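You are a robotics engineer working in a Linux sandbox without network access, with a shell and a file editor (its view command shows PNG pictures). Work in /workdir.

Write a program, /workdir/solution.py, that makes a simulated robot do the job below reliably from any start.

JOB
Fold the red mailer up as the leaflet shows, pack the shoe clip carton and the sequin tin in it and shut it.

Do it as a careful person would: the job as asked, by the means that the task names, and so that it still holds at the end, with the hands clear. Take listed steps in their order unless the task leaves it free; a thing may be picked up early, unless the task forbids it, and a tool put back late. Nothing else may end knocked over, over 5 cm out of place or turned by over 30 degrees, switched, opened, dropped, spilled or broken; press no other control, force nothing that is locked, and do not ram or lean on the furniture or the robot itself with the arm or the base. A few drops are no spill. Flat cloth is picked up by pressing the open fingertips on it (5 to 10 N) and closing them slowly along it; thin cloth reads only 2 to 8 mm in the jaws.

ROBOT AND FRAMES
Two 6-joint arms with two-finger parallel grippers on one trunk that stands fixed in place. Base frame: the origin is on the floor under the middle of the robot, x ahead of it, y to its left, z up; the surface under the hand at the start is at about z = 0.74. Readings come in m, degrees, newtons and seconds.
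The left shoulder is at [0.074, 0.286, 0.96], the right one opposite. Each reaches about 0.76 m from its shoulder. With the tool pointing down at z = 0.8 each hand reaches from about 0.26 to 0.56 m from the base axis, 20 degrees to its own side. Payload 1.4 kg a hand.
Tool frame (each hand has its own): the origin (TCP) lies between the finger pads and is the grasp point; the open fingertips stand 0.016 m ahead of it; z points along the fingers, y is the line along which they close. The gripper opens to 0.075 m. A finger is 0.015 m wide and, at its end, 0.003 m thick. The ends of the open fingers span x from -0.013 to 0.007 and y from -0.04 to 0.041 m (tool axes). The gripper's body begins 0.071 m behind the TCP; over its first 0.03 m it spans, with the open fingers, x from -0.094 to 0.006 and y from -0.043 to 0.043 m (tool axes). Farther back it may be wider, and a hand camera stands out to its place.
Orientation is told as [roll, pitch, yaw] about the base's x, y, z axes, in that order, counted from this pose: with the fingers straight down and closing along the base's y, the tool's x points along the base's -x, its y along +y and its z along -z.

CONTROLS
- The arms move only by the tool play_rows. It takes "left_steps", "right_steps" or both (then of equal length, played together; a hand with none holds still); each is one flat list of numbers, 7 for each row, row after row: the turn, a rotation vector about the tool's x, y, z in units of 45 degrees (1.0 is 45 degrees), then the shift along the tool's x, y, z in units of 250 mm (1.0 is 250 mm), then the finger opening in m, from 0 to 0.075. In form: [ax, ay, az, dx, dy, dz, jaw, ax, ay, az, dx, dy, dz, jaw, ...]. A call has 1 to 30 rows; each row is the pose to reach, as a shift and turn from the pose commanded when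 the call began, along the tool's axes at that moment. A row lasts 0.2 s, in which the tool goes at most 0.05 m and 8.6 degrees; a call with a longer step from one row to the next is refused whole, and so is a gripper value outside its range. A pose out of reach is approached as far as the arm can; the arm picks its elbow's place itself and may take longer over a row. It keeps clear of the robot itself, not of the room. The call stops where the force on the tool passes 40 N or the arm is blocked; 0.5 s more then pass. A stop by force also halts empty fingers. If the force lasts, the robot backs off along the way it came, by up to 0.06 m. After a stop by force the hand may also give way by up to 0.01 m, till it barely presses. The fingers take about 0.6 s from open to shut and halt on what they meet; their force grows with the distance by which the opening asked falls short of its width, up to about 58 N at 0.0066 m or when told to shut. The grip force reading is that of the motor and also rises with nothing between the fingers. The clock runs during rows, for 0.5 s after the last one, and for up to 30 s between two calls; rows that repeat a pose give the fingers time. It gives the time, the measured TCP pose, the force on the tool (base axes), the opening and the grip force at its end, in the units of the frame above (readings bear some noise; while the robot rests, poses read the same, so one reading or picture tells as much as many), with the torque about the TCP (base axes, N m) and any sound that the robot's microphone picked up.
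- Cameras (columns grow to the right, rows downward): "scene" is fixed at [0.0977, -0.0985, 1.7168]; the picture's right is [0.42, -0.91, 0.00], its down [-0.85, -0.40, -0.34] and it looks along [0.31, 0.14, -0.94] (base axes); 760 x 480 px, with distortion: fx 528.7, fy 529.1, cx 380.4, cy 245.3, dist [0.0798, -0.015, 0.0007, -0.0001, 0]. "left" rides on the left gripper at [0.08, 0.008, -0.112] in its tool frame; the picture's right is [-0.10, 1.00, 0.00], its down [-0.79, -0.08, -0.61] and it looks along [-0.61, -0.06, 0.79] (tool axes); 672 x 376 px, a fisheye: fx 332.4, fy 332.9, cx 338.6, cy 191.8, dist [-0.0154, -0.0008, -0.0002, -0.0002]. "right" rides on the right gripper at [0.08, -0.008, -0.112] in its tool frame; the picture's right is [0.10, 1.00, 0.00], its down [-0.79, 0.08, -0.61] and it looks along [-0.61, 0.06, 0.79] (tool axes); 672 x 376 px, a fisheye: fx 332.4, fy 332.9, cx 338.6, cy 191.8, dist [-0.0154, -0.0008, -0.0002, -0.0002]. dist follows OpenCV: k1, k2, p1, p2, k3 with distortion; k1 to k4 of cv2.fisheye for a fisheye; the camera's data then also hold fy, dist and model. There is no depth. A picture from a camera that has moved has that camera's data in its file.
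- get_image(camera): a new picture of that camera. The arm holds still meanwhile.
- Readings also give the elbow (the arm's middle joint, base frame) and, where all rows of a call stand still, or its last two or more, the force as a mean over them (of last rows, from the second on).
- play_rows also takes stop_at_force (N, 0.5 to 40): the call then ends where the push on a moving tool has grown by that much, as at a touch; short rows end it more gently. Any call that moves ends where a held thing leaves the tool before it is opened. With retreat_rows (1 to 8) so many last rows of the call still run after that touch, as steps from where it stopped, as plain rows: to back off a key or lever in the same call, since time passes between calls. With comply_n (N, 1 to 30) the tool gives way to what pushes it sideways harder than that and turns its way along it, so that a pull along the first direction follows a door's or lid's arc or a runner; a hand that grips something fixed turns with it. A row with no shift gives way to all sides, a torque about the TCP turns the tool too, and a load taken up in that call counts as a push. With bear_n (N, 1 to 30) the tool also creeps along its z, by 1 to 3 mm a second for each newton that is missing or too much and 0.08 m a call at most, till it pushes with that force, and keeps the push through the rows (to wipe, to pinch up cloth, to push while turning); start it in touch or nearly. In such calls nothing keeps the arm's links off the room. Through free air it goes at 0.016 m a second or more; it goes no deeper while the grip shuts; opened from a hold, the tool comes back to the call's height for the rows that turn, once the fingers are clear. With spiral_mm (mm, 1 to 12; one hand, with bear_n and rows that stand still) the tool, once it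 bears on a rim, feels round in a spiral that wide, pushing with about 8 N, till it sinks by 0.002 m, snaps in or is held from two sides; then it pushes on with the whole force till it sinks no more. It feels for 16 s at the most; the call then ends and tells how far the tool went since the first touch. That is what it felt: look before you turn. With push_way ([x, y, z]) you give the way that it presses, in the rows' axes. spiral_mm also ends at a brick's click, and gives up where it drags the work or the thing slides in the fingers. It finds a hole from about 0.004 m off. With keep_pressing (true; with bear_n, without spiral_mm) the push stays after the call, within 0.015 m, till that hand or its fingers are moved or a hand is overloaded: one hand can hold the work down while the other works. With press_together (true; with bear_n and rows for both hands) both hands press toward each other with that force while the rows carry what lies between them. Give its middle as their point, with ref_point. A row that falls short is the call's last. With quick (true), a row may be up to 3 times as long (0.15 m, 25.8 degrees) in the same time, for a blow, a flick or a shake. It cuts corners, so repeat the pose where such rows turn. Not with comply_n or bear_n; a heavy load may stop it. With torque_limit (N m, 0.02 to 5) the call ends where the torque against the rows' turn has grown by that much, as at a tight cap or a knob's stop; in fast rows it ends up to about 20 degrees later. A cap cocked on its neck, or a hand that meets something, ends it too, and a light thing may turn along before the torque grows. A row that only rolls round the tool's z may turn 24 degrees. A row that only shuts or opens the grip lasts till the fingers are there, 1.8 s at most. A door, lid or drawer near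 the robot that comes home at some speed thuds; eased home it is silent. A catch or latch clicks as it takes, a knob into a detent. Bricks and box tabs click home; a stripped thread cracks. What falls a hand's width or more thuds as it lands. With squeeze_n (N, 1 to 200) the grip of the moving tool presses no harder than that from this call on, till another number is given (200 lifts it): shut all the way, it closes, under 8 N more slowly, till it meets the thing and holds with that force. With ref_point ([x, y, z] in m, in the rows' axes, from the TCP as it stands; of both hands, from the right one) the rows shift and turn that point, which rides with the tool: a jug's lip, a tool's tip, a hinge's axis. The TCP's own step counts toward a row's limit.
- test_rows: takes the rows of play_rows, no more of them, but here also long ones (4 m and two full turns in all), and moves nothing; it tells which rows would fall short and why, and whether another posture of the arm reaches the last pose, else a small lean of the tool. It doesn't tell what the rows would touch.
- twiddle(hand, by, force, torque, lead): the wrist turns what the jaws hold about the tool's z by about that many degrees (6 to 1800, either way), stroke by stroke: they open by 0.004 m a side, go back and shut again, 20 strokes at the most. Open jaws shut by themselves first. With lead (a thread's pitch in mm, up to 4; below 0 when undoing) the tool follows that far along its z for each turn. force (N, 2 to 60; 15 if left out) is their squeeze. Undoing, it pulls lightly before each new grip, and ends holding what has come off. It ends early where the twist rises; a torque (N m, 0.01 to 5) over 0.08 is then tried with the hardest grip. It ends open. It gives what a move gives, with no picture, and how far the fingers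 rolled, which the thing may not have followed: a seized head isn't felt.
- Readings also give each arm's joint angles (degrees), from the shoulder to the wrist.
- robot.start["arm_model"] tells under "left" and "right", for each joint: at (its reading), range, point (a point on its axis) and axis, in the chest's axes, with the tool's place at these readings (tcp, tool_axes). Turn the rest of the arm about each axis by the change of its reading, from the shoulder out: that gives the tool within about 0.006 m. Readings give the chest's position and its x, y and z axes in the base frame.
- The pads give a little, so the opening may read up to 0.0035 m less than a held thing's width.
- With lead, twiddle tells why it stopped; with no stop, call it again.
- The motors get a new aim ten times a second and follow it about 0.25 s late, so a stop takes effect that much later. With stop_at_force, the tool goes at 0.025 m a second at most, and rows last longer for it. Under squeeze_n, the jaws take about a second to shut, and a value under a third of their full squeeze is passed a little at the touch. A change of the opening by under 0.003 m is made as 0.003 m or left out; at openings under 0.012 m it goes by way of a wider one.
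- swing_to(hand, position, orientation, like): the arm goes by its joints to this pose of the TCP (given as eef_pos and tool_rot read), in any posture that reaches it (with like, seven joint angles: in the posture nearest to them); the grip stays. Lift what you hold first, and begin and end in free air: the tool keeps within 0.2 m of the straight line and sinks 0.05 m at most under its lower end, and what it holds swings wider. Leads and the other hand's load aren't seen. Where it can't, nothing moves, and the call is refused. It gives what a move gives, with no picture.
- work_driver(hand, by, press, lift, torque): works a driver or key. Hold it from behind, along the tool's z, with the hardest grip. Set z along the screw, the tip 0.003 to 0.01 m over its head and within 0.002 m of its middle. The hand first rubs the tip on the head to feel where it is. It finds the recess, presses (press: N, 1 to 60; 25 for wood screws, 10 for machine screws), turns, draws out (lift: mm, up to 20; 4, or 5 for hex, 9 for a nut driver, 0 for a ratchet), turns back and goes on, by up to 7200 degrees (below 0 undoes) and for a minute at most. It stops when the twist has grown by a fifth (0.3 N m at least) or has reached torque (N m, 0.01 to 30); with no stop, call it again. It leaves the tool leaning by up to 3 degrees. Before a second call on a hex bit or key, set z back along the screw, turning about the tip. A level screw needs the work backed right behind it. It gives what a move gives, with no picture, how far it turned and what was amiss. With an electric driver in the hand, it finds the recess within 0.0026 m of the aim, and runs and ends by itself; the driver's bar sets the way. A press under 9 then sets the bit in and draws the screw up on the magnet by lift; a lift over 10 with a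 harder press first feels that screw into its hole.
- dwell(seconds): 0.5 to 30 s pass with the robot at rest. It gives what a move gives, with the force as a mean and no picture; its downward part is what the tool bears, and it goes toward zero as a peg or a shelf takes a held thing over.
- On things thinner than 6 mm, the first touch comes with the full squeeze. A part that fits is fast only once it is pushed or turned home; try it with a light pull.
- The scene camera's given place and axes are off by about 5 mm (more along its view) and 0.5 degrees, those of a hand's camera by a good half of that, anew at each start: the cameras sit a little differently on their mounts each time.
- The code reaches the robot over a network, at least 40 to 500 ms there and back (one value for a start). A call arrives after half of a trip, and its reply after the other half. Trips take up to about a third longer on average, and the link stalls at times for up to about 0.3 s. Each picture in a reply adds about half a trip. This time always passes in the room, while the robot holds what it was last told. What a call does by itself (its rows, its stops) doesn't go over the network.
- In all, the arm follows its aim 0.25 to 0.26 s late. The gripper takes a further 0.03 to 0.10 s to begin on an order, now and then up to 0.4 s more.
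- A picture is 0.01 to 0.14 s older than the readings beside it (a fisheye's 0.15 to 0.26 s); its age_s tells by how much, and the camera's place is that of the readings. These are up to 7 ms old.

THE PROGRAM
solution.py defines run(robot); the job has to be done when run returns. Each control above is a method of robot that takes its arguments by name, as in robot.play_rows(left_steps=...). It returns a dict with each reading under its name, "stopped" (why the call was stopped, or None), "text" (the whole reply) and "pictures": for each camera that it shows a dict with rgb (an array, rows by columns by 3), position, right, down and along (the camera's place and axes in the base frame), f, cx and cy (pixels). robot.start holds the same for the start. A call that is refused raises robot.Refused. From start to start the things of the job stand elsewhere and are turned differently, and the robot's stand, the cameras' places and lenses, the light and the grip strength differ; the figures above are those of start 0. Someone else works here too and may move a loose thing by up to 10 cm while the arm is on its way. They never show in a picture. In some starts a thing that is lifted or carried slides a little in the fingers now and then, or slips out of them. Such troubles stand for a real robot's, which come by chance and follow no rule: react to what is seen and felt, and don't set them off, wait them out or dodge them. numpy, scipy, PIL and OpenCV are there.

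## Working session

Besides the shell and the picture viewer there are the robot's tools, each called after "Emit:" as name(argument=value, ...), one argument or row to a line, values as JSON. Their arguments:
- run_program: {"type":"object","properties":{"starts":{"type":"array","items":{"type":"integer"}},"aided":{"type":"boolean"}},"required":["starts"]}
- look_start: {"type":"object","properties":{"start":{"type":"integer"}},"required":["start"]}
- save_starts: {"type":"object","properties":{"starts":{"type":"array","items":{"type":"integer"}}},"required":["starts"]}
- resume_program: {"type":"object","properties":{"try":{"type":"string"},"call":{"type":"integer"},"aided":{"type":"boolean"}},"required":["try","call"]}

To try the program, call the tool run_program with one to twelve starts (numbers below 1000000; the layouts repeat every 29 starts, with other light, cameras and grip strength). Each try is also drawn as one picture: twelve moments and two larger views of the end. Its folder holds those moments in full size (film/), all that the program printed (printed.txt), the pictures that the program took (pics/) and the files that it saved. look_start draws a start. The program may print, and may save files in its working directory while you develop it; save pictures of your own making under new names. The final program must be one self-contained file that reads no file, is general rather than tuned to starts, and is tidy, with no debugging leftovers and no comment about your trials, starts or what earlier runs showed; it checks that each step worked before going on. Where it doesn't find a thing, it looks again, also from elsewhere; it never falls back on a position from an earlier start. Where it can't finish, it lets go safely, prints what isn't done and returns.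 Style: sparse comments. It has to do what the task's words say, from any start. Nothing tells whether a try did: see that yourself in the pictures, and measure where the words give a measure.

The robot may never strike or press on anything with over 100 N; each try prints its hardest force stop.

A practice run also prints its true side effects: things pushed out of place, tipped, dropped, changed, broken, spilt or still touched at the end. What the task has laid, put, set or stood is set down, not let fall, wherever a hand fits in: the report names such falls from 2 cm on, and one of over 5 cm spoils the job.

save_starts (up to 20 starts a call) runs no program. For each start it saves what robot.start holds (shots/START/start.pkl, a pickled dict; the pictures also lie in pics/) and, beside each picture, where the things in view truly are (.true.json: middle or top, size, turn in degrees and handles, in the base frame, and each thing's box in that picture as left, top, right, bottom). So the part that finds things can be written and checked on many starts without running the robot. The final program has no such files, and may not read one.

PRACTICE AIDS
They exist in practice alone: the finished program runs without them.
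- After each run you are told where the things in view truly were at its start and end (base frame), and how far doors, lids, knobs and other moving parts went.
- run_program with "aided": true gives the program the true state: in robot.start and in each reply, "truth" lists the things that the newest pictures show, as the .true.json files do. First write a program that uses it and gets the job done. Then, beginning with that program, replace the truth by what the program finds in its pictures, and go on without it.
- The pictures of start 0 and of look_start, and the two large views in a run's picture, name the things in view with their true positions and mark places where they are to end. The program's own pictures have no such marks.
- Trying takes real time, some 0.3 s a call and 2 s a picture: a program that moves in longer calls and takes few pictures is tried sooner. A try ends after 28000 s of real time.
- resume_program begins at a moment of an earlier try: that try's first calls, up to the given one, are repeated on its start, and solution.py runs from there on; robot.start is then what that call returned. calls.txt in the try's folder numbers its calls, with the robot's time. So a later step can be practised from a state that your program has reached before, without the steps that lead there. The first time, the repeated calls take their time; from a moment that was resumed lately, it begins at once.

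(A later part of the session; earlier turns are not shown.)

```bash
cd /workdir; ls; wc -l src/*.py w/*.py; cat mk; cat src/a_core.py
```

```text
__pycache__
mk
old
pics
runs
shots
solution.py
src
start0
w
  269 src/a_core.py
  315 src/b_vis.py
   52 src/x_dev.py
   20 w/a.py
   11 w/an10.py
   18 w/an11.py
   23 w/an12.py
   24 w/an13.py
   50 w/an14.py
   18 w/an15.py
   12 w/an16.py
   13 w/an2.py
   17 w/an3.py
   26 w/an4.py
   19 w/an5.py
   15 w/an6.py
   25 w/an7.py
   10 w/an8.py
   57 w/an9.py
   15 w/d1.py
   53 w/des.py
   18 w/e1.py
   18 w/e10.py
   37 w/e11.py
   18 w/e12.py
   29 w/e2.py
   15 w/e3.py
   35 w/e4.py
   19 w/e5.py
   30 w/e6.py
   34 w/e7.py
   27 w/e8.py
   37 w/e9.py
   33 w/geo.py
   28 w/kin.py
   79 w/lib0.py
   12 w/off.py
   16 w/place.py
   17 w/setup.py
   46 w/vis0.py
 1610 total
cat src/a_core.py src/b_vis.py src/x_dev.py "$@" > solution.py; python -m py_compile solution.py
import cv2
import numpy as np
from scipy.ndimage import map_coordinates
from scipy.spatial.transform import Rotation

# Millimetres, newtons and degrees throughout; only joint vectors are in radians.
X, Y, Z = np.eye(3)
TABLE = 740.0
DOWN = np.diag([-1.0, 1.0, -1.0])
TIP = np.array([0.0, 0.0, 16.0])
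OPEN = 75.0
JOINTS = [0, 1, 3, 4, 5, 6]
STIFFNESS = np.array([80e3, 80e3, 80e3, 10e3, 10e3, 10e3])
LAG = np.array([0, 0, 0, 0.4, 0.4, 0.4])
PLAY = np.radians([0.16, 0.12, 0, 0, 0.1, 0.04])
SAG = np.radians([0, 0.07, 0, 0.33, 0.2, 0]) * 14e-3
MOUNT = {'left': ([80.1, 7.8, -127.6], [-28.45, -31.37, 91.77]),
         'right': ([79.9, -7.8, -127.6], [-30.57, -27.72, 81.09])}


class Failed(Exception):
    pass


def spin(axis, angle):
    x, y, z = axis
    c, s = np.cos(angle), np.sin(angle)
    k = 1 - c
    return np.array([[c + x * x * k, x * y * k - z * s, x * z * k + y * s],
                     [x * y * k + z * s, c + y * y * k, y * z * k - x * s],
                     [x * z * k - y * s, y * z * k + x * s, c + z * z * k]])


def rot(axis, degrees):
    return spin(axis, np.radians(degrees))


def exp(degrees):
    angle = np.linalg.norm(degrees)
    return rot(np.asarray(degrees) / angle, angle) if angle > 1e-10 else np.eye(3)


def log(R):
    w = np.array([R[2, 1] - R[1, 2], R[0, 2] - R[2, 0], R[1, 0] - R[0, 1]]) / 2
    s, c = np.linalg.norm(w), (np.trace(R) - 1) / 2
    if c < -0.9:
        return Rotation.from_matrix(R).as_rotvec(degrees=True)
    return np.degrees(w * np.arctan2(s, c) / s if s > 1e-12 else w)


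def wrap(degrees):
    return (degrees + 180) % 360 - 180


def stance(yaw=0.0, lean=0.0, toward=0.0):
    """Tool axes: fingers down, turned by yaw, the wrist leaning toward a bearing."""
    a = np.radians(toward)
    return rot([-np.sin(a), np.cos(a), 0], lean) @ rot(Z, yaw) @ DOWN


class Arm:
    """Kinematics of the fingertips.

    errors: joint offsets (6), shift (3) and tilt (2) of the stand, camera mount (6), local rest (6).
    """

    def __init__(self, start, name):
        model = start['arm_model'][name]
        chest = np.array(start['chest position'])
        self.name, self.side = name, 1 if name == 'left' else -1
        self.zero = np.radians(model['at'])[JOINTS]
        self.limits = np.radians(model['range'])[JOINTS]
        self.points = (np.array(model['point'])[JOINTS] + chest) * 1e3
        axes = np.array(model['axis'])[JOINTS]
        self.axes = axes / np.linalg.norm(axes, axis=1)[:, None]
        self.tool = Rotation.from_matrix(np.array(model['tool_axes']).T).as_matrix()
        self.tip = (np.array(model['tcp']) + chest) * 1e3 + self.tool @ TIP
        self.errors = np.zeros(23)
        self.slack = np.radians([0.4, 1.5, 1.0, 0.8, 0.8, 0.7])
        self.lead = np.zeros(6)
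        self.load = np.zeros(3)
        self.read(start)
        self.sent = self.q.copy()
        self.adrift = True
        self.aim = self.pose()
        self.jaw = min(self.width, OPEN)

    def read(self, reply):
        n = self.name
        R = Rotation.from_euler('xyz', reply[n + '_tool_rot'], degrees=True).as_matrix() @ DOWN
        p = np.array(reply[n + '_eef_pos']) * 1e3 + R @ TIP
        self.q = self.inverse(p, R, np.radians(reply[n + '_joint angles'])[JOINTS])[0]
        self.width = reply[n + '_width'] * 1e3
        self.force = np.array(reply[n + '_ft_force'])

    def forward(self, q):
        R, t = np.eye(3), np.zeros(3)
        axes, points = np.empty((6, 3)), np.empty((6, 3))
        for i in range(6):
            axes[i], points[i] = R @ self.axes[i], R @ self.points[i] + t
            R = R @ spin(self.axes[i], q[i] - self.zero[i])
            t = points[i] - R @ self.points[i]
        return R @ self.tip + t, R @ self.tool, axes, points

    def torques(self, q, force, back=0.0):
        p, R, axes, points = self.forward(q)
        return np.cross(axes, p - back * R[:, 2] - points) @ force

    def inverse(self, p, R, q, margin=-0.05, offset=0.0):
        low, high = self.limits[:, 0] + margin, self.limits[:, 1] - margin
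        for _ in range(40):
            at, turn, axes, points = self.forward(q + offset)
            miss = np.r_[p - at, 100 * np.radians(log(R @ turn.T))]
            if miss @ miss < 1e-4:
                break
            J = np.vstack([np.cross(axes, at - points).T, 100 * axes.T])
            pull = J.T @ miss
            J[:, ((q <= low) & (pull < 0)) | ((q >= high) & (pull > 0))] = 0
            step = np.linalg.solve(J.T @ J + 10 * np.eye(6), J.T @ miss)
            if np.abs(step).max() < 1e-5:
                break
            q = np.clip(q + step * min(1, 0.4 / np.abs(step).max()), low, high)
        return q, np.linalg.norm(miss)

    def offset(self, q, errors):
        return np.radians(errors[:6]) + SAG * self.torques(q, -Z, 130)

    def pose(self, q=None, errors=None):
        """Where the fingertips truly are."""
        q = self.q - PLAY * self.lead if q is None else q
        e = self.errors if errors is None else errors
        p, R = self.forward(q + self.offset(q, e))[:2]
        tilt = exp([e[9], e[10], 0])
        return self.points[0] + tilt @ (p - self.points[0]) + e[6:9] + e[17:20], exp(e[20:]) @ tilt @ R

    def solve(self, p, R, q):
        e = self.errors
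        tilt = exp([e[9], e[10], 0])
        p = self.points[0] + tilt.T @ (p - self.points[0] - e[6:9] - e[17:20])
        return self.inverse(p, tilt.T @ exp(e[20:]).T @ R, q, 0.045, self.offset(q, e))

    def camera(self, p, R, errors):
        place, turn = MOUNT[self.name]
        return p + R @ (place + errors[11:14]), R @ exp(errors[14:17]) @ exp(turn)


class To:
    """A waypoint of the fingertips; what is left out stays. load is a push in newtons."""

    def __init__(self, p=None, R=None, jaw=None, load=None, step=None):
        self.p, self.R, self.jaw, self.load, self.step = p, R, jaw, load, step


class Rig:
    def __init__(self, robot):
        self.robot = robot
        self.left, self.right = self.arms = [Arm(robot.start, n) for n in ('left', 'right')]
        self.heard = ''

    def note(self, reply):
        for arm in self.arms:
            arm.read(reply)
        self.heard += ' '.join(line for line in reply['text'].split('\n')
                               if not line.startswith(('clock', 'left_', 'right_', 'chest', 'left joints', 'right joints')))
        return reply

    def wait(self, seconds=0.5):
        self.note(self.robot.dwell(seconds=seconds))

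    def anchor(self, arm):
        """Make the commanded pose known again, in free air."""
        q = arm.q
        p, R = arm.forward(q)[:2]
        self.note(self.robot.swing_to(
            hand=arm.name, position=((p - R @ TIP) / 1e3).tolist(),
            orientation=Rotation.from_matrix(R @ DOWN).as_euler('xyz', degrees=True).tolist()))
        arm.sent, arm.adrift = q, False
        arm.lead, arm.load, arm.aim = np.zeros(6), np.zeros(3), arm.pose()

    def sample(self, paths, step):
        last = {arm: (*arm.aim, arm.jaw, arm.load) for arm in paths}
        rows = {arm: [] for arm in paths}
        for i in range(max(map(len, paths.values()))):
            goal, count = {}, 1
            for arm, path in paths.items():
                w = path[i] if i < len(path) else To()
                goal[arm] = [old if new is None else new
                             for old, new in zip(last[arm], (w.p, w.R, w.jaw, w.load))]
                pace = w.step or step
                far = np.linalg.norm(goal[arm][0] - last[arm][0]) / pace
                turn = np.linalg.norm(log(last[arm][1].T @ goal[arm][1])) / min(7, pace / 2)
                count = max(count, int(np.ceil(max(far, turn) - 0.05)))
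            for arm in paths:
                (p, R, _, load), (p1, R1, jaw, load1) = last[arm], goal[arm]
                w = log(R.T @ R1)
                rows[arm] += [(p + (p1 - p) * f, R @ exp(w * f), jaw, load + (np.array(load1) - load) * f)
                              for f in np.arange(1, count + 1) / count]
            last = goal
        return rows

    def move(self, paths, step=30.0, hold=0, **options):
        """Play the waypoints, leading each joint by its friction's dead band."""
        rows = self.sample(paths, step)
        wanted, plan = {}, {arm: [] for arm in paths}
        for arm in paths:
            q, wanted[arm] = arm.q, []
            for p, R, _, _ in rows[arm]:
                q, arm.miss = arm.solve(p, R, q)
                wanted[arm].append(q)
        at = {arm: arm.solve(*arm.aim, arm.q)[0] if arm.load.any() else arm.q for arm in paths}
        begin = dict(at)
        jaw = {arm: arm.jaw for arm in paths}
        push = {arm: arm.torques(arm.q, arm.load) / STIFFNESS for arm in paths}
        for k in range(len(rows[arm])):
            reverse = False
            for arm in paths:
                change = wanted[arm][k] - at[arm]
                lead = np.where(np.abs(change) > 0.002, np.sign(change), arm.lead)
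                reverse |= bool(np.any((lead != arm.lead)[:3] & (np.abs(change)[:3] > 0.005)))
                arm.lead = lead
            if reverse and step < 15:
                for arm in paths:
                    plan[arm].append((at[arm] + arm.lead * arm.slack + push[arm], jaw[arm]))
            for arm in paths:
                q = wanted[arm][k]
                ahead = LAG * (wanted[arm][min(k + 1, len(rows[arm]) - 1)] - q)
                at[arm] = np.where(np.abs(q - at[arm]) > 0.002, q, at[arm])
                jaw[arm], push[arm] = rows[arm][k][2], arm.torques(q, rows[arm][k][3]) / STIFFNESS
                plan[arm].append((at[arm] + arm.lead * (arm.slack + PLAY) + push[arm] + ahead, jaw[arm]))
        for arm in paths:
            plan[arm] += plan[arm][-1:] * hold
            p, R, arm.jaw, arm.load = rows[arm][-1]
            arm.aim, arm.travel = (p, R), wanted[arm][-1] - begin[arm]
        return self.play(plan, options)

    def play(self, plan, options):
        poses = {arm: [(arm.sent, arm.jaw)] for arm in plan}
        for k in range(len(next(iter(plan.values())))):
            parts = 1
            for arm in plan:
                (p, R), (p1, R1) = (arm.forward(q)[:2] for q in (poses[arm][-1][0], plan[arm][k][0]))
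                parts = max(parts, np.linalg.norm(p1 - p - (R1 - R) @ TIP) / 46, np.linalg.norm(log(R.T @ R1)) / 8)
            parts = int(np.ceil(parts))
            for arm in plan:
                q, (q1, jaw) = poses[arm][-1][0], plan[arm][k]
                q1 = np.clip(q1, arm.limits[:, 0] + 0.005, arm.limits[:, 1] - 0.005)
                poses[arm] += [(q + (q1 - q) * (i + 1) / parts, jaw) for i in range(parts)]
        for first in range(1, len(poses[arm]), 30):
            steps = {}
            for arm in plan:
                p0, R0 = arm.forward(arm.sent)[:2]
                steps[arm.name + '_steps'] = flat = []
                for arm.sent, jaw in poses[arm][first:first + 30]:
                    p, R = arm.forward(arm.sent)[:2]
                    flat += np.r_[log(R0.T @ R) / 45, R0.T @ (p - p0 - (R - R0) @ TIP) / 250, jaw / 1e3].tolist()
            reply = self.note(self.robot.play_rows(**steps, **options))
            short = [arm for arm in plan if reply['stopped'] or arm.name + ' hand out of reach' in reply['text']]
            for arm in short:
                arm.sent, arm.aim, arm.adrift = arm.q.copy(), arm.pose(), True
                arm.lead, arm.load = np.zeros(6), np.zeros(3)
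            if short:
                return False
        return True

    def learn(self, arm):
        """After a move through free air: adapt the dead bands to what was left over."""
        sure = (np.abs(arm.travel) > 0.03) & (np.sign(arm.travel) == arm.lead)
        seen = np.clip((arm.sent - arm.q) * arm.lead, 0.002, 0.045)
        arm.slack = np.where(sure, arm.slack + 0.3 * (seen - arm.slack), arm.slack)
```

```bash
cd /workdir; cat src/b_vis.py src/x_dev.py
```

```text
CARD = 2.7


class Panel:
    """One flat part of the blank: u runs toward the lid, v to the left."""

    def __init__(self, name, parent, pivot, outward, outline, cuts):
        self.name, self.parent = name, parent
        self.pivot = np.array([*pivot, 0.0])
        self.axis = np.cross([*outward, 0.0], Z)
        self.outline = np.array([[*p, 0.0] for p in outline])
        ends = np.roll(self.outline, -1, 0)
        along = ends - self.outline
        self.normals = np.cross(along, Z) / np.linalg.norm(along, axis=1)[:, None]
        self.normals *= np.sign(((self.outline - self.outline.mean(0)) * self.normals).sum(1))[:, None]
        points, normals, cut = [], [], []
        for a, d, n, kind in zip(self.outline, along, self.normals, cuts):
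            count = int(np.linalg.norm(d) / 4) if kind != '-' else 0
            points += [a + d * (i + 0.5) / count for i in range(count)]
            normals += [n] * count
            cut += [kind == 'c'] * count
        self.rim, self.rim_normals = np.reshape(points, (-1, 3)), np.reshape(normals, (-1, 3))
        self.cut = np.array(cut, bool)


def make_panels():
    def both(half):
        return half + [(u, -v) for u, v in half[::-1]]

    panels = [
        Panel('base', None, (0, 0), (1, 0), both([(-51.5, 88.2), (51.5, 88.2)]), 'ffff'),
        Panel('front', 'base', (-51.5, 0), (-1, 0), both([(-110, 11), (-110, 85), (-51.5, 85)]), 'cfffc-'),
        Panel('back', 'base', (51.5, 0), (1, 0), both([(51.5, 85), (110.2, 85)]), 'ffff'),
        Panel('lid', 'back', (110.2, 0), (1, 0), both([(110.2, 77.2), (210, 77.2)]), 'fff-'),
        Panel('tuck', 'lid', (210, 0), (1, 0), both([(210, 72.4), (245, 72.1), (257, 65.3), (263, 52)]), 'ccccccc-')]
    for s, side in (1, 'left '), (-1, 'right '):
        def add(name, parent, v, outline, cuts):
            parent = parent if parent in ('base', 'front', 'back', 'lid') else side + parent
            panels.append(Panel(side + name, parent, (0, s * v), (0, s), [(u, s * w) for u, w in outline], cuts))

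        ear = [(54.5, 85), (55.8, 132.2), (92, 132.2), (106.7, 108), (108.2, 85)]
        add('front ear', 'front', 85, [(-u, v) for u, v in ear], 'cccc-')
        add('back ear', 'back', 85, ear, 'cccc-')
        add('outer', 'base', 88.2, [(-52.4, 88.2), (-52.4, 147.3), (52.4, 147.3), (52.4, 88.2)], 'cfc-')
        add('top', 'outer', 147.3, [(-48, 147.3), (-48, 154.1), (48, 154.1), (48, 147.3)], 'cfc-')
        add('inner', 'top', 154.1, [(-47.8, 154.1), (-45.8, 211.4), (-11, 211.4), (11, 211.4), (45.8, 211.4),
                                    (47.8, 154.1)], 'cc-cc-')
        add('wing', 'lid', 77.2, [(113, 77.2), (114, 82), (124, 101), (138, 116.8), (160, 126.5), (186, 126.5),
                                  (203, 77.2)], '-ccccc-')
    return {panel.name: panel for panel in panels}


PANELS = make_panels()
CREASES = list(PANELS)[1:]


def unfold(place, angles):
    """The pose (R, t) of every panel, for the base's place (x, y, yaw) and the creases' angles."""
    poses = {'base': (rot(Z, place[2]), np.array([place[0], place[1], TABLE + CARD / 2]))}
    for name, angle in zip(CREASES, angles):
        panel = PANELS[name]
        R, t = poses[panel.parent]
        turned = R @ rot(panel.axis, angle)
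        poses[name] = turned, t + (R - turned) @ panel.pivot
    return poses


def hand_hulls(p, R, jaw, side):
    """Convex parts of a hand, as corner points."""
    def block(xs, ys, zs):
        return [(x, y, z) for x in xs for y in ys for z in zs]

    parts = [block((-94, 6), (-43, 43), (-75, -96)), block((-73, -15), (-29, 29), (-96, -200)),
             block((64, 98), (8 * side - 16, 8 * side + 16), (-122, -156)) + block((0,), (-10, 10), (-125, -145))]
    for s in (-1, 1):
        y = s * jaw / 2
        parts.append(block((-5, 6), (y, y + 3 * s), (0,)) + block((-50, 6), (y, y + 11 * s), (-40,))
                     + block((-80, 6), (y, y + 22 * s), (-65, -75)))
    return [p + np.array(part) @ R.T for part in parts]


class View:
    APEX = np.array([[6.0, -39.6, -0.2], [6.0, 39.6, -0.2]])

    def __init__(self, picture, arm=None):
        self.data, self.arm, self.rgb = picture, arm, picture['rgb']
        if arm:
            self.q, self.width = arm.q - PLAY * arm.lead, arm.width
        self.given = np.array(picture['position']) * 1e3, Rotation.from_matrix(
            np.array([picture['right'], picture['down'], picture['along']]).T).as_matrix()
        image = self.rgb.astype(np.float32) + 6
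        self.redness = np.clip(3 * (0.72 - image[..., 1] / image[..., 0]), 0, 1)
        self.light = np.log(image[..., 0])

    def camera(self, errors):
        if self.arm:
            return self.arm.camera(*self.arm.pose(self.q, errors), errors)
        return self.given[0] + errors[:3], exp(errors[3:]) @ self.given[1]

    def lens(self, q):
        d = self.data
        k = d['dist']
        if d['model'] == 'fisheye':
            r = np.hypot(q[..., 0], q[..., 1]) + 1e-12
            t = np.arctan2(r, q[..., 2])
            t2 = t * t
            s = t * (1 + t2 * (k[0] + t2 * (k[1] + t2 * (k[2] + t2 * k[3])))) / r
            x, y = q[..., 0] * s, q[..., 1] * s
        else:
            z = np.maximum(q[..., 2], 1.0)
            a, b = q[..., 0] / z, q[..., 1] / z
            r2 = np.minimum(a * a + b * b, 2.0)
            s = 1 + r2 * (k[0] + r2 * (k[1] + r2 * k[4]))
            x = a * s + 2 * k[2] * a * b + k[3] * (r2 + 2 * a * a)
            y = b * s + k[2] * (r2 + 2 * b * b) + 2 * k[3] * a * b
        return np.stack([d['f'] * x + d['cx'], d['fy'] * y + d['cy']], -1)

    def project(self, points):
        return self.lens((points - self.c) @ self.C)

    def apexes(self, errors):
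        c, C = self.arm.camera(np.zeros(3), np.eye(3), errors)
        return self.lens((self.APEX - c) @ C)

    def fingertips(self):
        """Pixels of the two open fingertips, or None."""
        if not self.arm or self.width < OPEN - 1:
            return None
        found = []
        for x, y in np.round(self.apexes(np.zeros(23))).astype(int):
            patch = cv2.resize(self.rgb[y - 28:y + 32, x - 28:x + 28].max(2).astype(np.float32),
                               None, fx=4, fy=4, interpolation=cv2.INTER_CUBIC)
            dark, light = np.percentile(patch[-40:], 8), np.percentile(patch[:60], 25)
            labels = cv2.connectedComponents((patch < (dark + light) / 2).astype(np.uint8))[1]
            ys, xs = np.nonzero(labels == np.bincount(labels[-1], minlength=2)[1:].argmax() + 1)
            if light - dark < 40 or not len(ys):
                return None
            span = xs[ys == ys.min() + 8]
            if ys.min() < 4 or not 0 < len(span) < 50:
                return None
            found.append([x - 28.5 + (span.mean() + 0.5) / 4, y - 28.5 + ys.min() / 4])
        return np.array(found)

    def screen(self, arms):
        """Mark the pixels that the robot's own parts cover."""
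        self.covered = np.zeros(self.light.shape, np.uint8)
        ball = np.array([(x, y, z) for x in (-30, 30) for y in (-30, 30) for z in (-30, 30)])
        for arm in arms:
            p, R = arm.pose()
            hulls = hand_hulls(p, R, arm.width, arm.side)
            joints = arm.forward(arm.q)[3]
            if arm is self.arm:
                hulls = hulls[:1] + hulls[3:]
            else:
                hulls += [np.r_[a + ball, b + ball] for a, b in zip(joints[1:5], joints[2:])]
            for hull in hulls:
                hull = ((hull[:, None] + hull) / 2).reshape(-1, 3)
                hull = hull[(hull - self.c) @ self.C[:, 2] > 10]
                if len(hull):
                    cv2.fillConvexPoly(self.covered, cv2.convexHull(self.project(hull).astype(np.int32)), 1)
        self.covered = cv2.dilate(self.covered, np.ones((9, 9), np.uint8)).astype(np.float32)

    def edges(self, poses, names):
        """The visible edge points of the red faces, with their pixels and outward pixel normals."""
        P, N, T, owner, cut = [], [], [], [], []
        for name in names:
            panel, (R, t) = PANELS[name], poses[name]
            facing = (self.c - t - R @ panel.outline.mean(0)) @ R[:, 2]
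            if abs(facing) < 8:
                continue
            P.append((panel.rim + np.sign(facing) * CARD / 2 * Z) @ R.T + t)
            N.append(panel.rim_normals @ R.T)
            T.append(np.cross(R[:, 2], N[-1]))
            owner += [list(PANELS).index(name)] * len(panel.rim)
            cut.append(panel.cut)
        if not P:
            return None
        P, N, T, cut, owner = *map(np.concatenate, (P, N, T, cut)), np.array(owner)
        uv = self.project(P)
        n = (self.project(P + T) - uv)[:, ::-1] * [1, -1]
        n /= np.linalg.norm(n, axis=1)[:, None] + 1e-9
        n *= np.sign(((self.project(P + N) - uv) * n).sum(1))[:, None]
        ray = P - self.c
        far = np.linalg.norm(ray, axis=1)
        across = np.cross(T, ray / far[:, None])
        across *= np.sign((across * N).sum(1))[:, None]
        hidden = self.depth(P - across, poses) < far - 3
        backed = np.isfinite(self.depth(P + 2.5 * across, poses))
        pale = cut & (-(N * ray).sum(1) / far * CARD * self.data['f'] / far > 1.5)
        pixel = np.clip(uv.round().astype(int), 0, np.array(self.light.shape[::-1]) - 1)
        ok = ~hidden & (np.abs(pixel - uv).max(1) < 1) & (self.covered[pixel[:, 1], pixel[:, 0]] == 0)
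        ok &= ray @ self.C[:, 2] > 0
        return P[ok], uv[ok], n[ok], owner[ok], (pale | ~backed)[ok]

    def depth(self, points, poses):
        """How far the rays through these points run till they meet the mailer."""
        rays = points - self.c
        rays /= np.linalg.norm(rays, axis=1)[:, None]
        nearest = np.full(len(rays), np.inf)
        for name, panel in PANELS.items():
            R, t = poses[name]
            eye, ways = (self.c - t) @ R, rays @ R
            far = (np.sign(eye[2]) * CARD / 2 - eye[2]) / (ways[:, 2] + 1e-12)
            spot = eye + far[:, None] * ways
            inside = (spot @ panel.normals.T < (panel.outline * panel.normals).sum(1) + 0.3).all(1) & (far > 0)
            nearest = np.where(inside, np.minimum(nearest, far), nearest)
        return nearest

    def contrast(self, uv, n, clear, s):
        """How much each place along the normals looks like the edge of a red face."""
        def sample(image, shift):
            at = uv[:, None] + (s + shift)[..., None] * n[:, None]
            return map_coordinates(image, at[..., ::-1].transpose(2, 0, 1), order=1, cval=np.nan)

        inside, outside = sample(self.redness, -1.2), sample(self.redness, 1.2)
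        step = np.abs(sample(self.light, -1.2) - sample(self.light, 1.2))
        score = np.maximum(inside - outside, 0) + ~clear[:, None] * np.minimum(1.5 * step, 0.6) * inside * outside
        return np.nan_to_num(score * (sample(self.covered, 0) == 0))


class Belief:
    """One Kalman filter for the arms' and cameras' errors, the mailer's place and its creases."""
    SCENE, PLACE, ANGLES = slice(46, 52), slice(52, 55), slice(55, 55 + len(CREASES))
    LOCAL = np.array([0.7, 0.7, 0.5, 0.14, 0.14, 0.14])

    def __init__(self, arms):
        self.arms = arms
        spread = np.r_[0.5, 1.2, 0.7, 4, 2.5, 2.5, 20, 15, 15, 0.7, 1, 3, 3, 3, 0.35, 0.35, 0.35, self.LOCAL]
        self.P = np.diag(np.r_[spread, spread, 5, 5, 7, 0.5, 0.5, 0.5, 10, 10, 3, np.full(len(CREASES), 0.3)] ** 2)
        self.x = np.zeros(len(self.P))
        for arm in arms:
            part = self.part(arm)
            arm.errors = self.x[part]
            H = self.slopes(lambda e: arm.pose(np.radians([25, 35, 90, 55, 85, 0]), e)[0], arm.errors)
            gain = self.P[part, part] @ H.T
            self.P[part, part] -= gain @ np.linalg.solve(H @ gain + 8 ** 2 * np.eye(3), gain.T)
        self.place, self.angles = self.x[self.PLACE], self.x[self.ANGLES]

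    def part(self, arm):
        return slice(0, 23) if arm is self.arms[0] else slice(23, 46) if arm else self.SCENE

    @staticmethod
    def slopes(function, x):
        zero = function(x)
        return np.array([(function(x + d) - zero) * 100 for d in np.eye(len(x)) / 100]).T

    def reset(self, index, value, spread):
        self.P[index, :] = self.P[:, index] = 0
        index = np.arange(len(self.x))[index]
        self.x[index], self.P[index, index] = value, np.square(spread)

    def sensitivity(self, view, poses, P, uv, n, owner):
        """How far each edge pixel moves along its normal with each number of the state."""
        g = np.array([((view.project(P + d) - uv) * n).sum(1) * 10 for d in np.eye(3) / 10]).T
        part = self.part(view.arm)

        def camera(e):
            c, C = view.camera(e)
            return np.r_[c, np.radians(log(C @ view.C.T))]

        H = np.zeros((len(P), len(self.x)))
        H[:, part] = -np.c_[g, np.cross(P - view.c, g)] @ self.slopes(camera, self.x[part])
        H[:, self.PLACE] = np.c_[g[:, :2], np.radians(np.cross(P - poses['base'][1], g)[:, 2])]
        for i, name in enumerate(PANELS):
            own = owner == i
            while name != 'base' and own.any():
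                panel, (R, t) = PANELS[name], poses[name]
                lever = np.cross(P[own] - t - R @ panel.pivot, g[own]) @ (R @ panel.axis)
                H[own, self.ANGLES.start + CREASES.index(name)] = np.radians(lever)
                name = panel.parent
        return H

    def update(self, view):
        """Fit the state to a picture. Returns, for each panel, its matched and its expected edge points."""
        part = self.part(view.arm)
        if view.arm:
            self.reset(slice(part.stop - 6, part.stop), 0, self.LOCAL)
        prior, firm = self.x.copy(), np.linalg.inv(self.P)
        base, pull = firm.copy(), np.zeros(len(prior))
        tips = view.fingertips()
        if tips is not None:
            H = np.zeros((4, len(prior)))
            H[:, part] = self.slopes(lambda e: view.apexes(e).ravel(), prior[part])
            base += H.T @ H
            pull = H.T @ (tips - view.apexes(prior[part])).ravel()
        view.c, view.C = view.camera(self.x[part])
        view.screen(self.arms)
        for share in 1, 1, 0.6, 0.4, 0.25, 0.15, 0.08, 0.04, 0, 0:
            poses = unfold(self.place, self.angles)
            P, uv, n, owner, clear = view.edges(poses, PANELS)
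            if len(P) < 10:
                self.x[:] = prior
                return np.zeros((2, len(PANELS)))
            H = self.sensitivity(view, poses, P, uv, n, owner)
            width = np.minimum(2.5 * np.sqrt(((H @ self.P) * H).sum(1)), 45) * share + 3
            s = np.arange(-width.max() - 1, width.max() + 1.1, 0.5)
            score = view.contrast(uv, n, clear, s)
            k = (score * (1 - 0.4 * np.abs(s) / width[:, None]) * (np.abs(s) < width[:, None])).argmax(1)
            k, i = np.clip(k, 1, len(s) - 2), np.arange(len(k))
            a, b, c = score[i, k - 1], score[i, k], score[i, k + 1]
            d = s[k] + 0.5 * np.clip(0.5 * (a - c) / (a - 2 * b + c - 1e-9), -1, 1)
            trust = (b > 0.2) * np.where(clear, 1, 0.3) / 1.5 ** 2
            change, scale = np.zeros(len(prior)), width / 4
            for _ in range(6):
                w = trust / (1 + ((d - H @ change) / scale) ** 2) / np.maximum(1, scale / 2)
                info = base + H.T @ (H * w[:, None])
                change = np.linalg.solve(info, H.T @ (w * d) + pull - base @ (self.x - prior))
            self.x += change
            view.c, view.C = view.camera(self.x[part])
        self.P = np.linalg.inv(info)
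        good = (trust > 0) & (np.abs(d - H @ change) < 1.5)
        view.fit = uv, good, clear
        return np.array([np.bincount(owner[clear & m], minlength=len(PANELS)) for m in (good, clear)])


import pickle, os, sys, time, copy
np.set_printoptions(precision=1, suppress=True, linewidth=220)
def ab(n): return ''.join(w[0] for w in n.split()) if ' ' in n else n[:2]
TRUE={n:'red mailer '+(n+' wall' if n in('front','back') or n.endswith(('outer','inner')) else n.replace('top','wall top').replace('wing','lid wing').replace('tuck','tuck flap')) for n in CREASES}
class Spy:
    def __init__(s,robot):
        s._r=robot; s.start=robot.start; s.Refused=robot.Refused; s.truth={}; s.fresh=[]; s.n=0; s.clock=0; s.take(robot.start); s.shots=[]
    def take(s,r):
        s.clock=r.get('clock',s.clock)
        if 'truth' in r:
            for t in r['truth']: s.truth[t['name']]=t
            s.fresh=[t['name'] for t in r['truth']]
        return r
    def __getattr__(s,k):
        def f(**a):
            s.n+=1; return s.take(getattr(s._r,k)(**a))
        return f
    def place(s):
        m=s.truth['red mailer']; return np.array([m['centre'][0]*1e3,m['centre'][1]*1e3,m['yaw']+90])
    def now(s): return np.array([s.truth[TRUE[n]]['now'] if TRUE[n] in s.truth else 0 for n in CREASES])
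    def angles(s):
        if 'red mailer' not in s.truth: return ''
        m=s.truth['red mailer']; z=m['centre'][2]*1e3-741
        return ' '.join('%s%s%.0f'%(ab(n),'=' if TRUE[n] in s.fresh else '~',a) for n,a in zip(CREASES,s.now()) if abs(a)>1.5)+' box(%.0f %.0f %.0f)'%tuple(s.place())+(' z%.0f t%s'%(z,m.get('tilt')) if z>1.5 or m.get('tilt') else '')
class Dev(Rig):
    def __init__(g,robot):
        Rig.__init__(g,Spy(robot)); g.b=Belief(g.arms); g.L,g.R=g.arms
        if os.path.exists('/workdir/w/state.pkl') and robot.start['clock']>0: g.restore()
    def P(g,u,v,z): return np.r_[g.b.place[:2],TABLE]+rot(Z,g.b.place[2])@[u,v,z]
    def O(g,*a): return rot(Z,g.b.place[2])@stance(*a)
    def F(g,*f): return rot(Z,g.b.place[2])@np.array(f,float)
    def local(g,p): return rot(Z,-g.b.place[2])@(p-g.P(0,0,0))
    def look(g,arm=None,fit=True):
        name=arm.name if arm else 'scene'; v=View(g.robot.get_image(camera=name)['pictures'][name],arm)
        g.robot.shots.append(dict(n=g.robot.n,name=name,x=g.b.x.copy(),P=g.b.P.copy(),arms=[(a.q,a.lead,a.width) for a in g.arms],truth=copy.deepcopy(g.robot.truth),fresh=g.robot.fresh,now=g.robot.now()))
        pickle.dump(g.robot.shots,open('shots.pkl','wb'))
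        if fit: return g.b.update(v).sum(1)
    def cheat(g,moved=2):
        g.b.reset(g.b.ANGLES,g.robot.now(),1); g.b.P[g.b.PLACE,g.b.PLACE]+=np.diag([moved,moved,moved/2])**2
    def show(g,tag,*arms):
        t='#%d %s'%(g.robot.n,tag)
        for a in arms: t+=' |%s%s e%s'%(a.name[0],g.local(a.aim[0]).round().astype(int),(g.local(a.pose()[0])-g.local(a.aim[0])).round().astype(int))
        print(t,'|',g.robot.angles(),g.heard); g.heard=''
    def setup(g):
        g.b.reset(g.b.PLACE,g.robot.place(),[5,5,1.5]); P,O=g.P,g.O
        for a in g.arms: g.anchor(a)
        for u,v,z,yaw,lean,tw in((20,130,120,0,10,90),(60,120,90,30,35,110),(-20,110,60,-30,45,80),(-40,135,70,-85,5,90),(40,130,50,-10,25,170)):
            g.move({a:[To(P(u,a.side*v,z+10),O(a.side*yaw,lean,a.side*tw),OPEN),To(P(u,a.side*v,z),step=5)] for a in g.arms},hold=2)
            for a in g.arms: g.learn(a); g.look(a)
        g.show('setup %s'%g.b.place)
```

```bash
cd /workdir; cat w/des.py w/off.py w/e12.py
```

```text
exec(open('w/off.py').read())
st,(L,R),_=start(27)
def frames(a,q):
    p,Rt,ax,pt=a.forward(q); s=a.side; fw=s*ax[4]
    F=[(p,Rt*[1,s,1]),(pt[5],np.c_[fw,np.cross(-Rt[:,2],fw)*s,-Rt[:,2]]),(pt[3],np.c_[fw,ax[3]*s,np.cross(fw,ax[3])])]
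    d=pt[3]-pt[2]; d/=np.linalg.norm(d); F.append((pt[2],np.c_[d,ax[3]*s,np.cross(d,ax[3])]))
    return F
C0=[('fing',0,1,[4,1,-3],[0,12,-70],4),('slope',0,1,[-2,1,-4],[-68,10,-62],4),('rackA',0,2,[-4,34,-86],[-84,34,-86],10),('rackB',0,0,[-3,-33,-86],[-3,33,-86],10),('rackC',0,0,[-84,-33,-86],[-84,33,-86],10),
('motor',0,0,[-44,0,-115],[-44,0,-170],29),('cam',0,0,[82,2,-137],[82,10,-137],16),('stalk',0,0,[0,0,-132],[70,6,-132],9),
('l5',1,0,[1,5,35],[42,6,31],34),('l4',2,0,[79,-2,-85],[78,0,-55],26),('l4b',2,0,[5,-11,-5],[-20,22,20],38),('l4c',2,0,[0,0,0],[63,10,-15],18),('fore',3,0,[17,-30,45],[230,10,15],30)]
def caps(a,q,jaw):
    F=frames(a,q); o=[]
    for n,f,k,p0,p1,r in C0:
        for s in((1,-1) if k else (1,)):
            o.append((n,*[F[f][0]+F[f][1]@(np.multiply(p,[1,s,1])+Y*jaw/2*s*(k==1)) for p in(p0,p1)],r))
    return [x[0] for x in o],*[np.array([x[i] for x in o]) for i in(1,2,3)]
def seg(a,b,c,d):
    u,v,w=b-a,d-c,a-c; A_=(u*u).sum(-1)+1e-6;B_=(u*v).sum(-1);C_=(v*v).sum(-1)+1e-6;D_=(u*w).sum(-1);E_=(v*w).sum(-1)
    s=np.clip((B_*E_-C_*D_)/(A_*C_-B_*B_+1e-3),0,1); t=np.clip((B_*s+E_)/C_,0,1); s=np.clip((B_*t-D_)/A_,0,1)
    return np.linalg.norm(w+s[...,None]*u-t[...,None]*v,axis=-1)
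def gap(c1,c2):
    n,a,b,r=c1; m,c,d,s=c2; D=seg(a[:,None],b[:,None],c[None],d[None])-r[:,None]-s; k=D.argmin()
    return D.min(),n[k//len(m)]+'/'+m[k%len(m)]
Q0=np.radians([30,40,90,40,80,0])
def ik(a,place,uvz,s,q=Q0):
    B=rot(Z,place[2]); Rt=B@(stance(*s) if len(np.shape(s))==1 else s); p=np.r_[place[:2],TABLE]+B@np.array(uvz,float)
    q,m=a.inverse(p,Rt,q,.02)
    return q,(np.degrees(np.minimum(q-a.limits[:,0],a.limits[:,1]-q).min()) if m<1 else -m),p,Rt
def cloud(p,Rt,jaw,side):
    o=[]
    for k,h in enumerate(hand_hulls(p,Rt,jaw,side)):
        if k==2: hs=[h[:8],h[8:]]
        elif k>2: hs=[h[:8],h[4:]]
        else: hs=[h]
        for h in hs:
            f=np.linspace(0,1,7)[:,None,None,None]; i,j=np.triu_indices(len(h),1)
            o.append((h[i]*f[:,0]+h[j]*(1-f[:,0])).reshape(-1,3))
    return np.concatenate(o)
def angles(**k):
    a=np.zeros(16)
    for n,v in k.items():
        for i,c in enumerate(CREASES):
            w=c.split(); ab=''.join(x[0] for x in w)
            if n in(c,ab) and (len(w)>1 or n==c) or (len(w)>1 and n==w[-1]): a[i]=v
    return a
def touch(pts,place,ang):
    out={}
    for n,(Rp,t) in unfold(place,ang).items():
        P=PANELS[n]; l=(pts-t)@Rp; e=np.maximum((l@P.normals.T-(P.outline*P.normals).sum(1)).max(1),0)
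        out[n]=(np.hypot(e,np.maximum(np.abs(l[:,2])-CARD/2,0))).min()
    out['table']=pts[:,2].min()-TABLE
    return out
def near(pts,place,ang,lim=15): return {k:round(float(v)) for k,v in touch(pts,place,ang).items() if v<lim}
import json,glob,pickle,os,sys,time
for f in('src/a_core.py','src/b_vis.py','w/place.py'): exec(open(f).read().split("if __name__")[0])
np.set_printoptions(precision=1,suppress=True,linewidth=200)
def start(s):
    st=pickle.load(open(f'shots/{s%29}/start.pkl','rb')); return st,[Arm(st,n) for n in('left','right')],true_place(json.load(open(f'shots/{s%29}/pics/000_scene.true.json'))['things'])[0]
def picture(f):
    d=json.load(open(f[:-3]+'json')); d['rgb']=cv2.imread(f)[...,::-1]; return d
def draw(v,k=1.5):
    im=cv2.resize(v.rgb[...,::-1],None,fx=k,fy=k); m=cv2.resize(v.covered,None,fx=k,fy=k)>0; im[m,0]=im[m,0]//2+60
    if hasattr(v,'fit'):
        for p,g,c in zip(*v.fit): cv2.circle(im,tuple(((p+.5)*k-.5).round().astype(int)),1,((0,255,0) if c else (255,255,0)) if g else ((255,0,0) if c else (80,80,80)),-1)
    return im
def run(robot):
    g=Dev(robot); g.setup(); L,R=g.arms; P,O=g.P,g.O
    U=-74; now=lambda:g.robot.now()[CREASES.index('right front ear')]
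    hold=[To(P(U,10,40),O(0,45,90),0),To(P(U,10,10),step=6),To(P(U,10,3),step=4),To(load=-15*Z)]
    def arc(t,r=38,d=3,f=0,F=0):
        t=np.radians(t); return To(P(U,-85-r*np.cos(t)-d*np.sin(t),max(0,1.4+r*np.sin(t)-d*np.cos(t))),O(0,0,0),0,g.F(0,f*np.sin(t)+F,f*np.cos(t)))
    g.move({L:hold,R:[To(P(U,-142,40),O(0,0,0),0),To(P(U,-142,10),step=6),To(P(U,-142,0),step=4),To(load=-2*Z)]},hold=1); g.look(R); g.show('down',L,R)
    g.move({R:[To(P(U,-135,0)),To(load=g.F(0,3,-2)),To(load=g.F(0,6,-2))]},4,hold=1); g.show('in',R)
    for t,f,F in((6,1,6),(14,2,5),(25,2,4),(40,2,1)):
        g.move({R:[arc(t,50,1.4,f,F)]},3); g.show('up%d'%t,R)
    if now()<5: return
    last=40
    for t in(45,75,100,115,130,145,160):
        g.move({R:[arc(a,f=2) for a in np.linspace(last,t,6)[1:]]},8,hold=1); g.show('to%d'%t,R)
        last=max(min(t-50,85),5)
        g.move({R:[arc(a) for a in np.linspace(t,last,5)[1:]]},10,hold=1); g.show('rest',R)
        if t in(75,130): g.wait(8); g.show('later')
    g.move({R:[To(P(U,-150,70))]}); g.look(R,0); g.wait(20); g.show('later')
```

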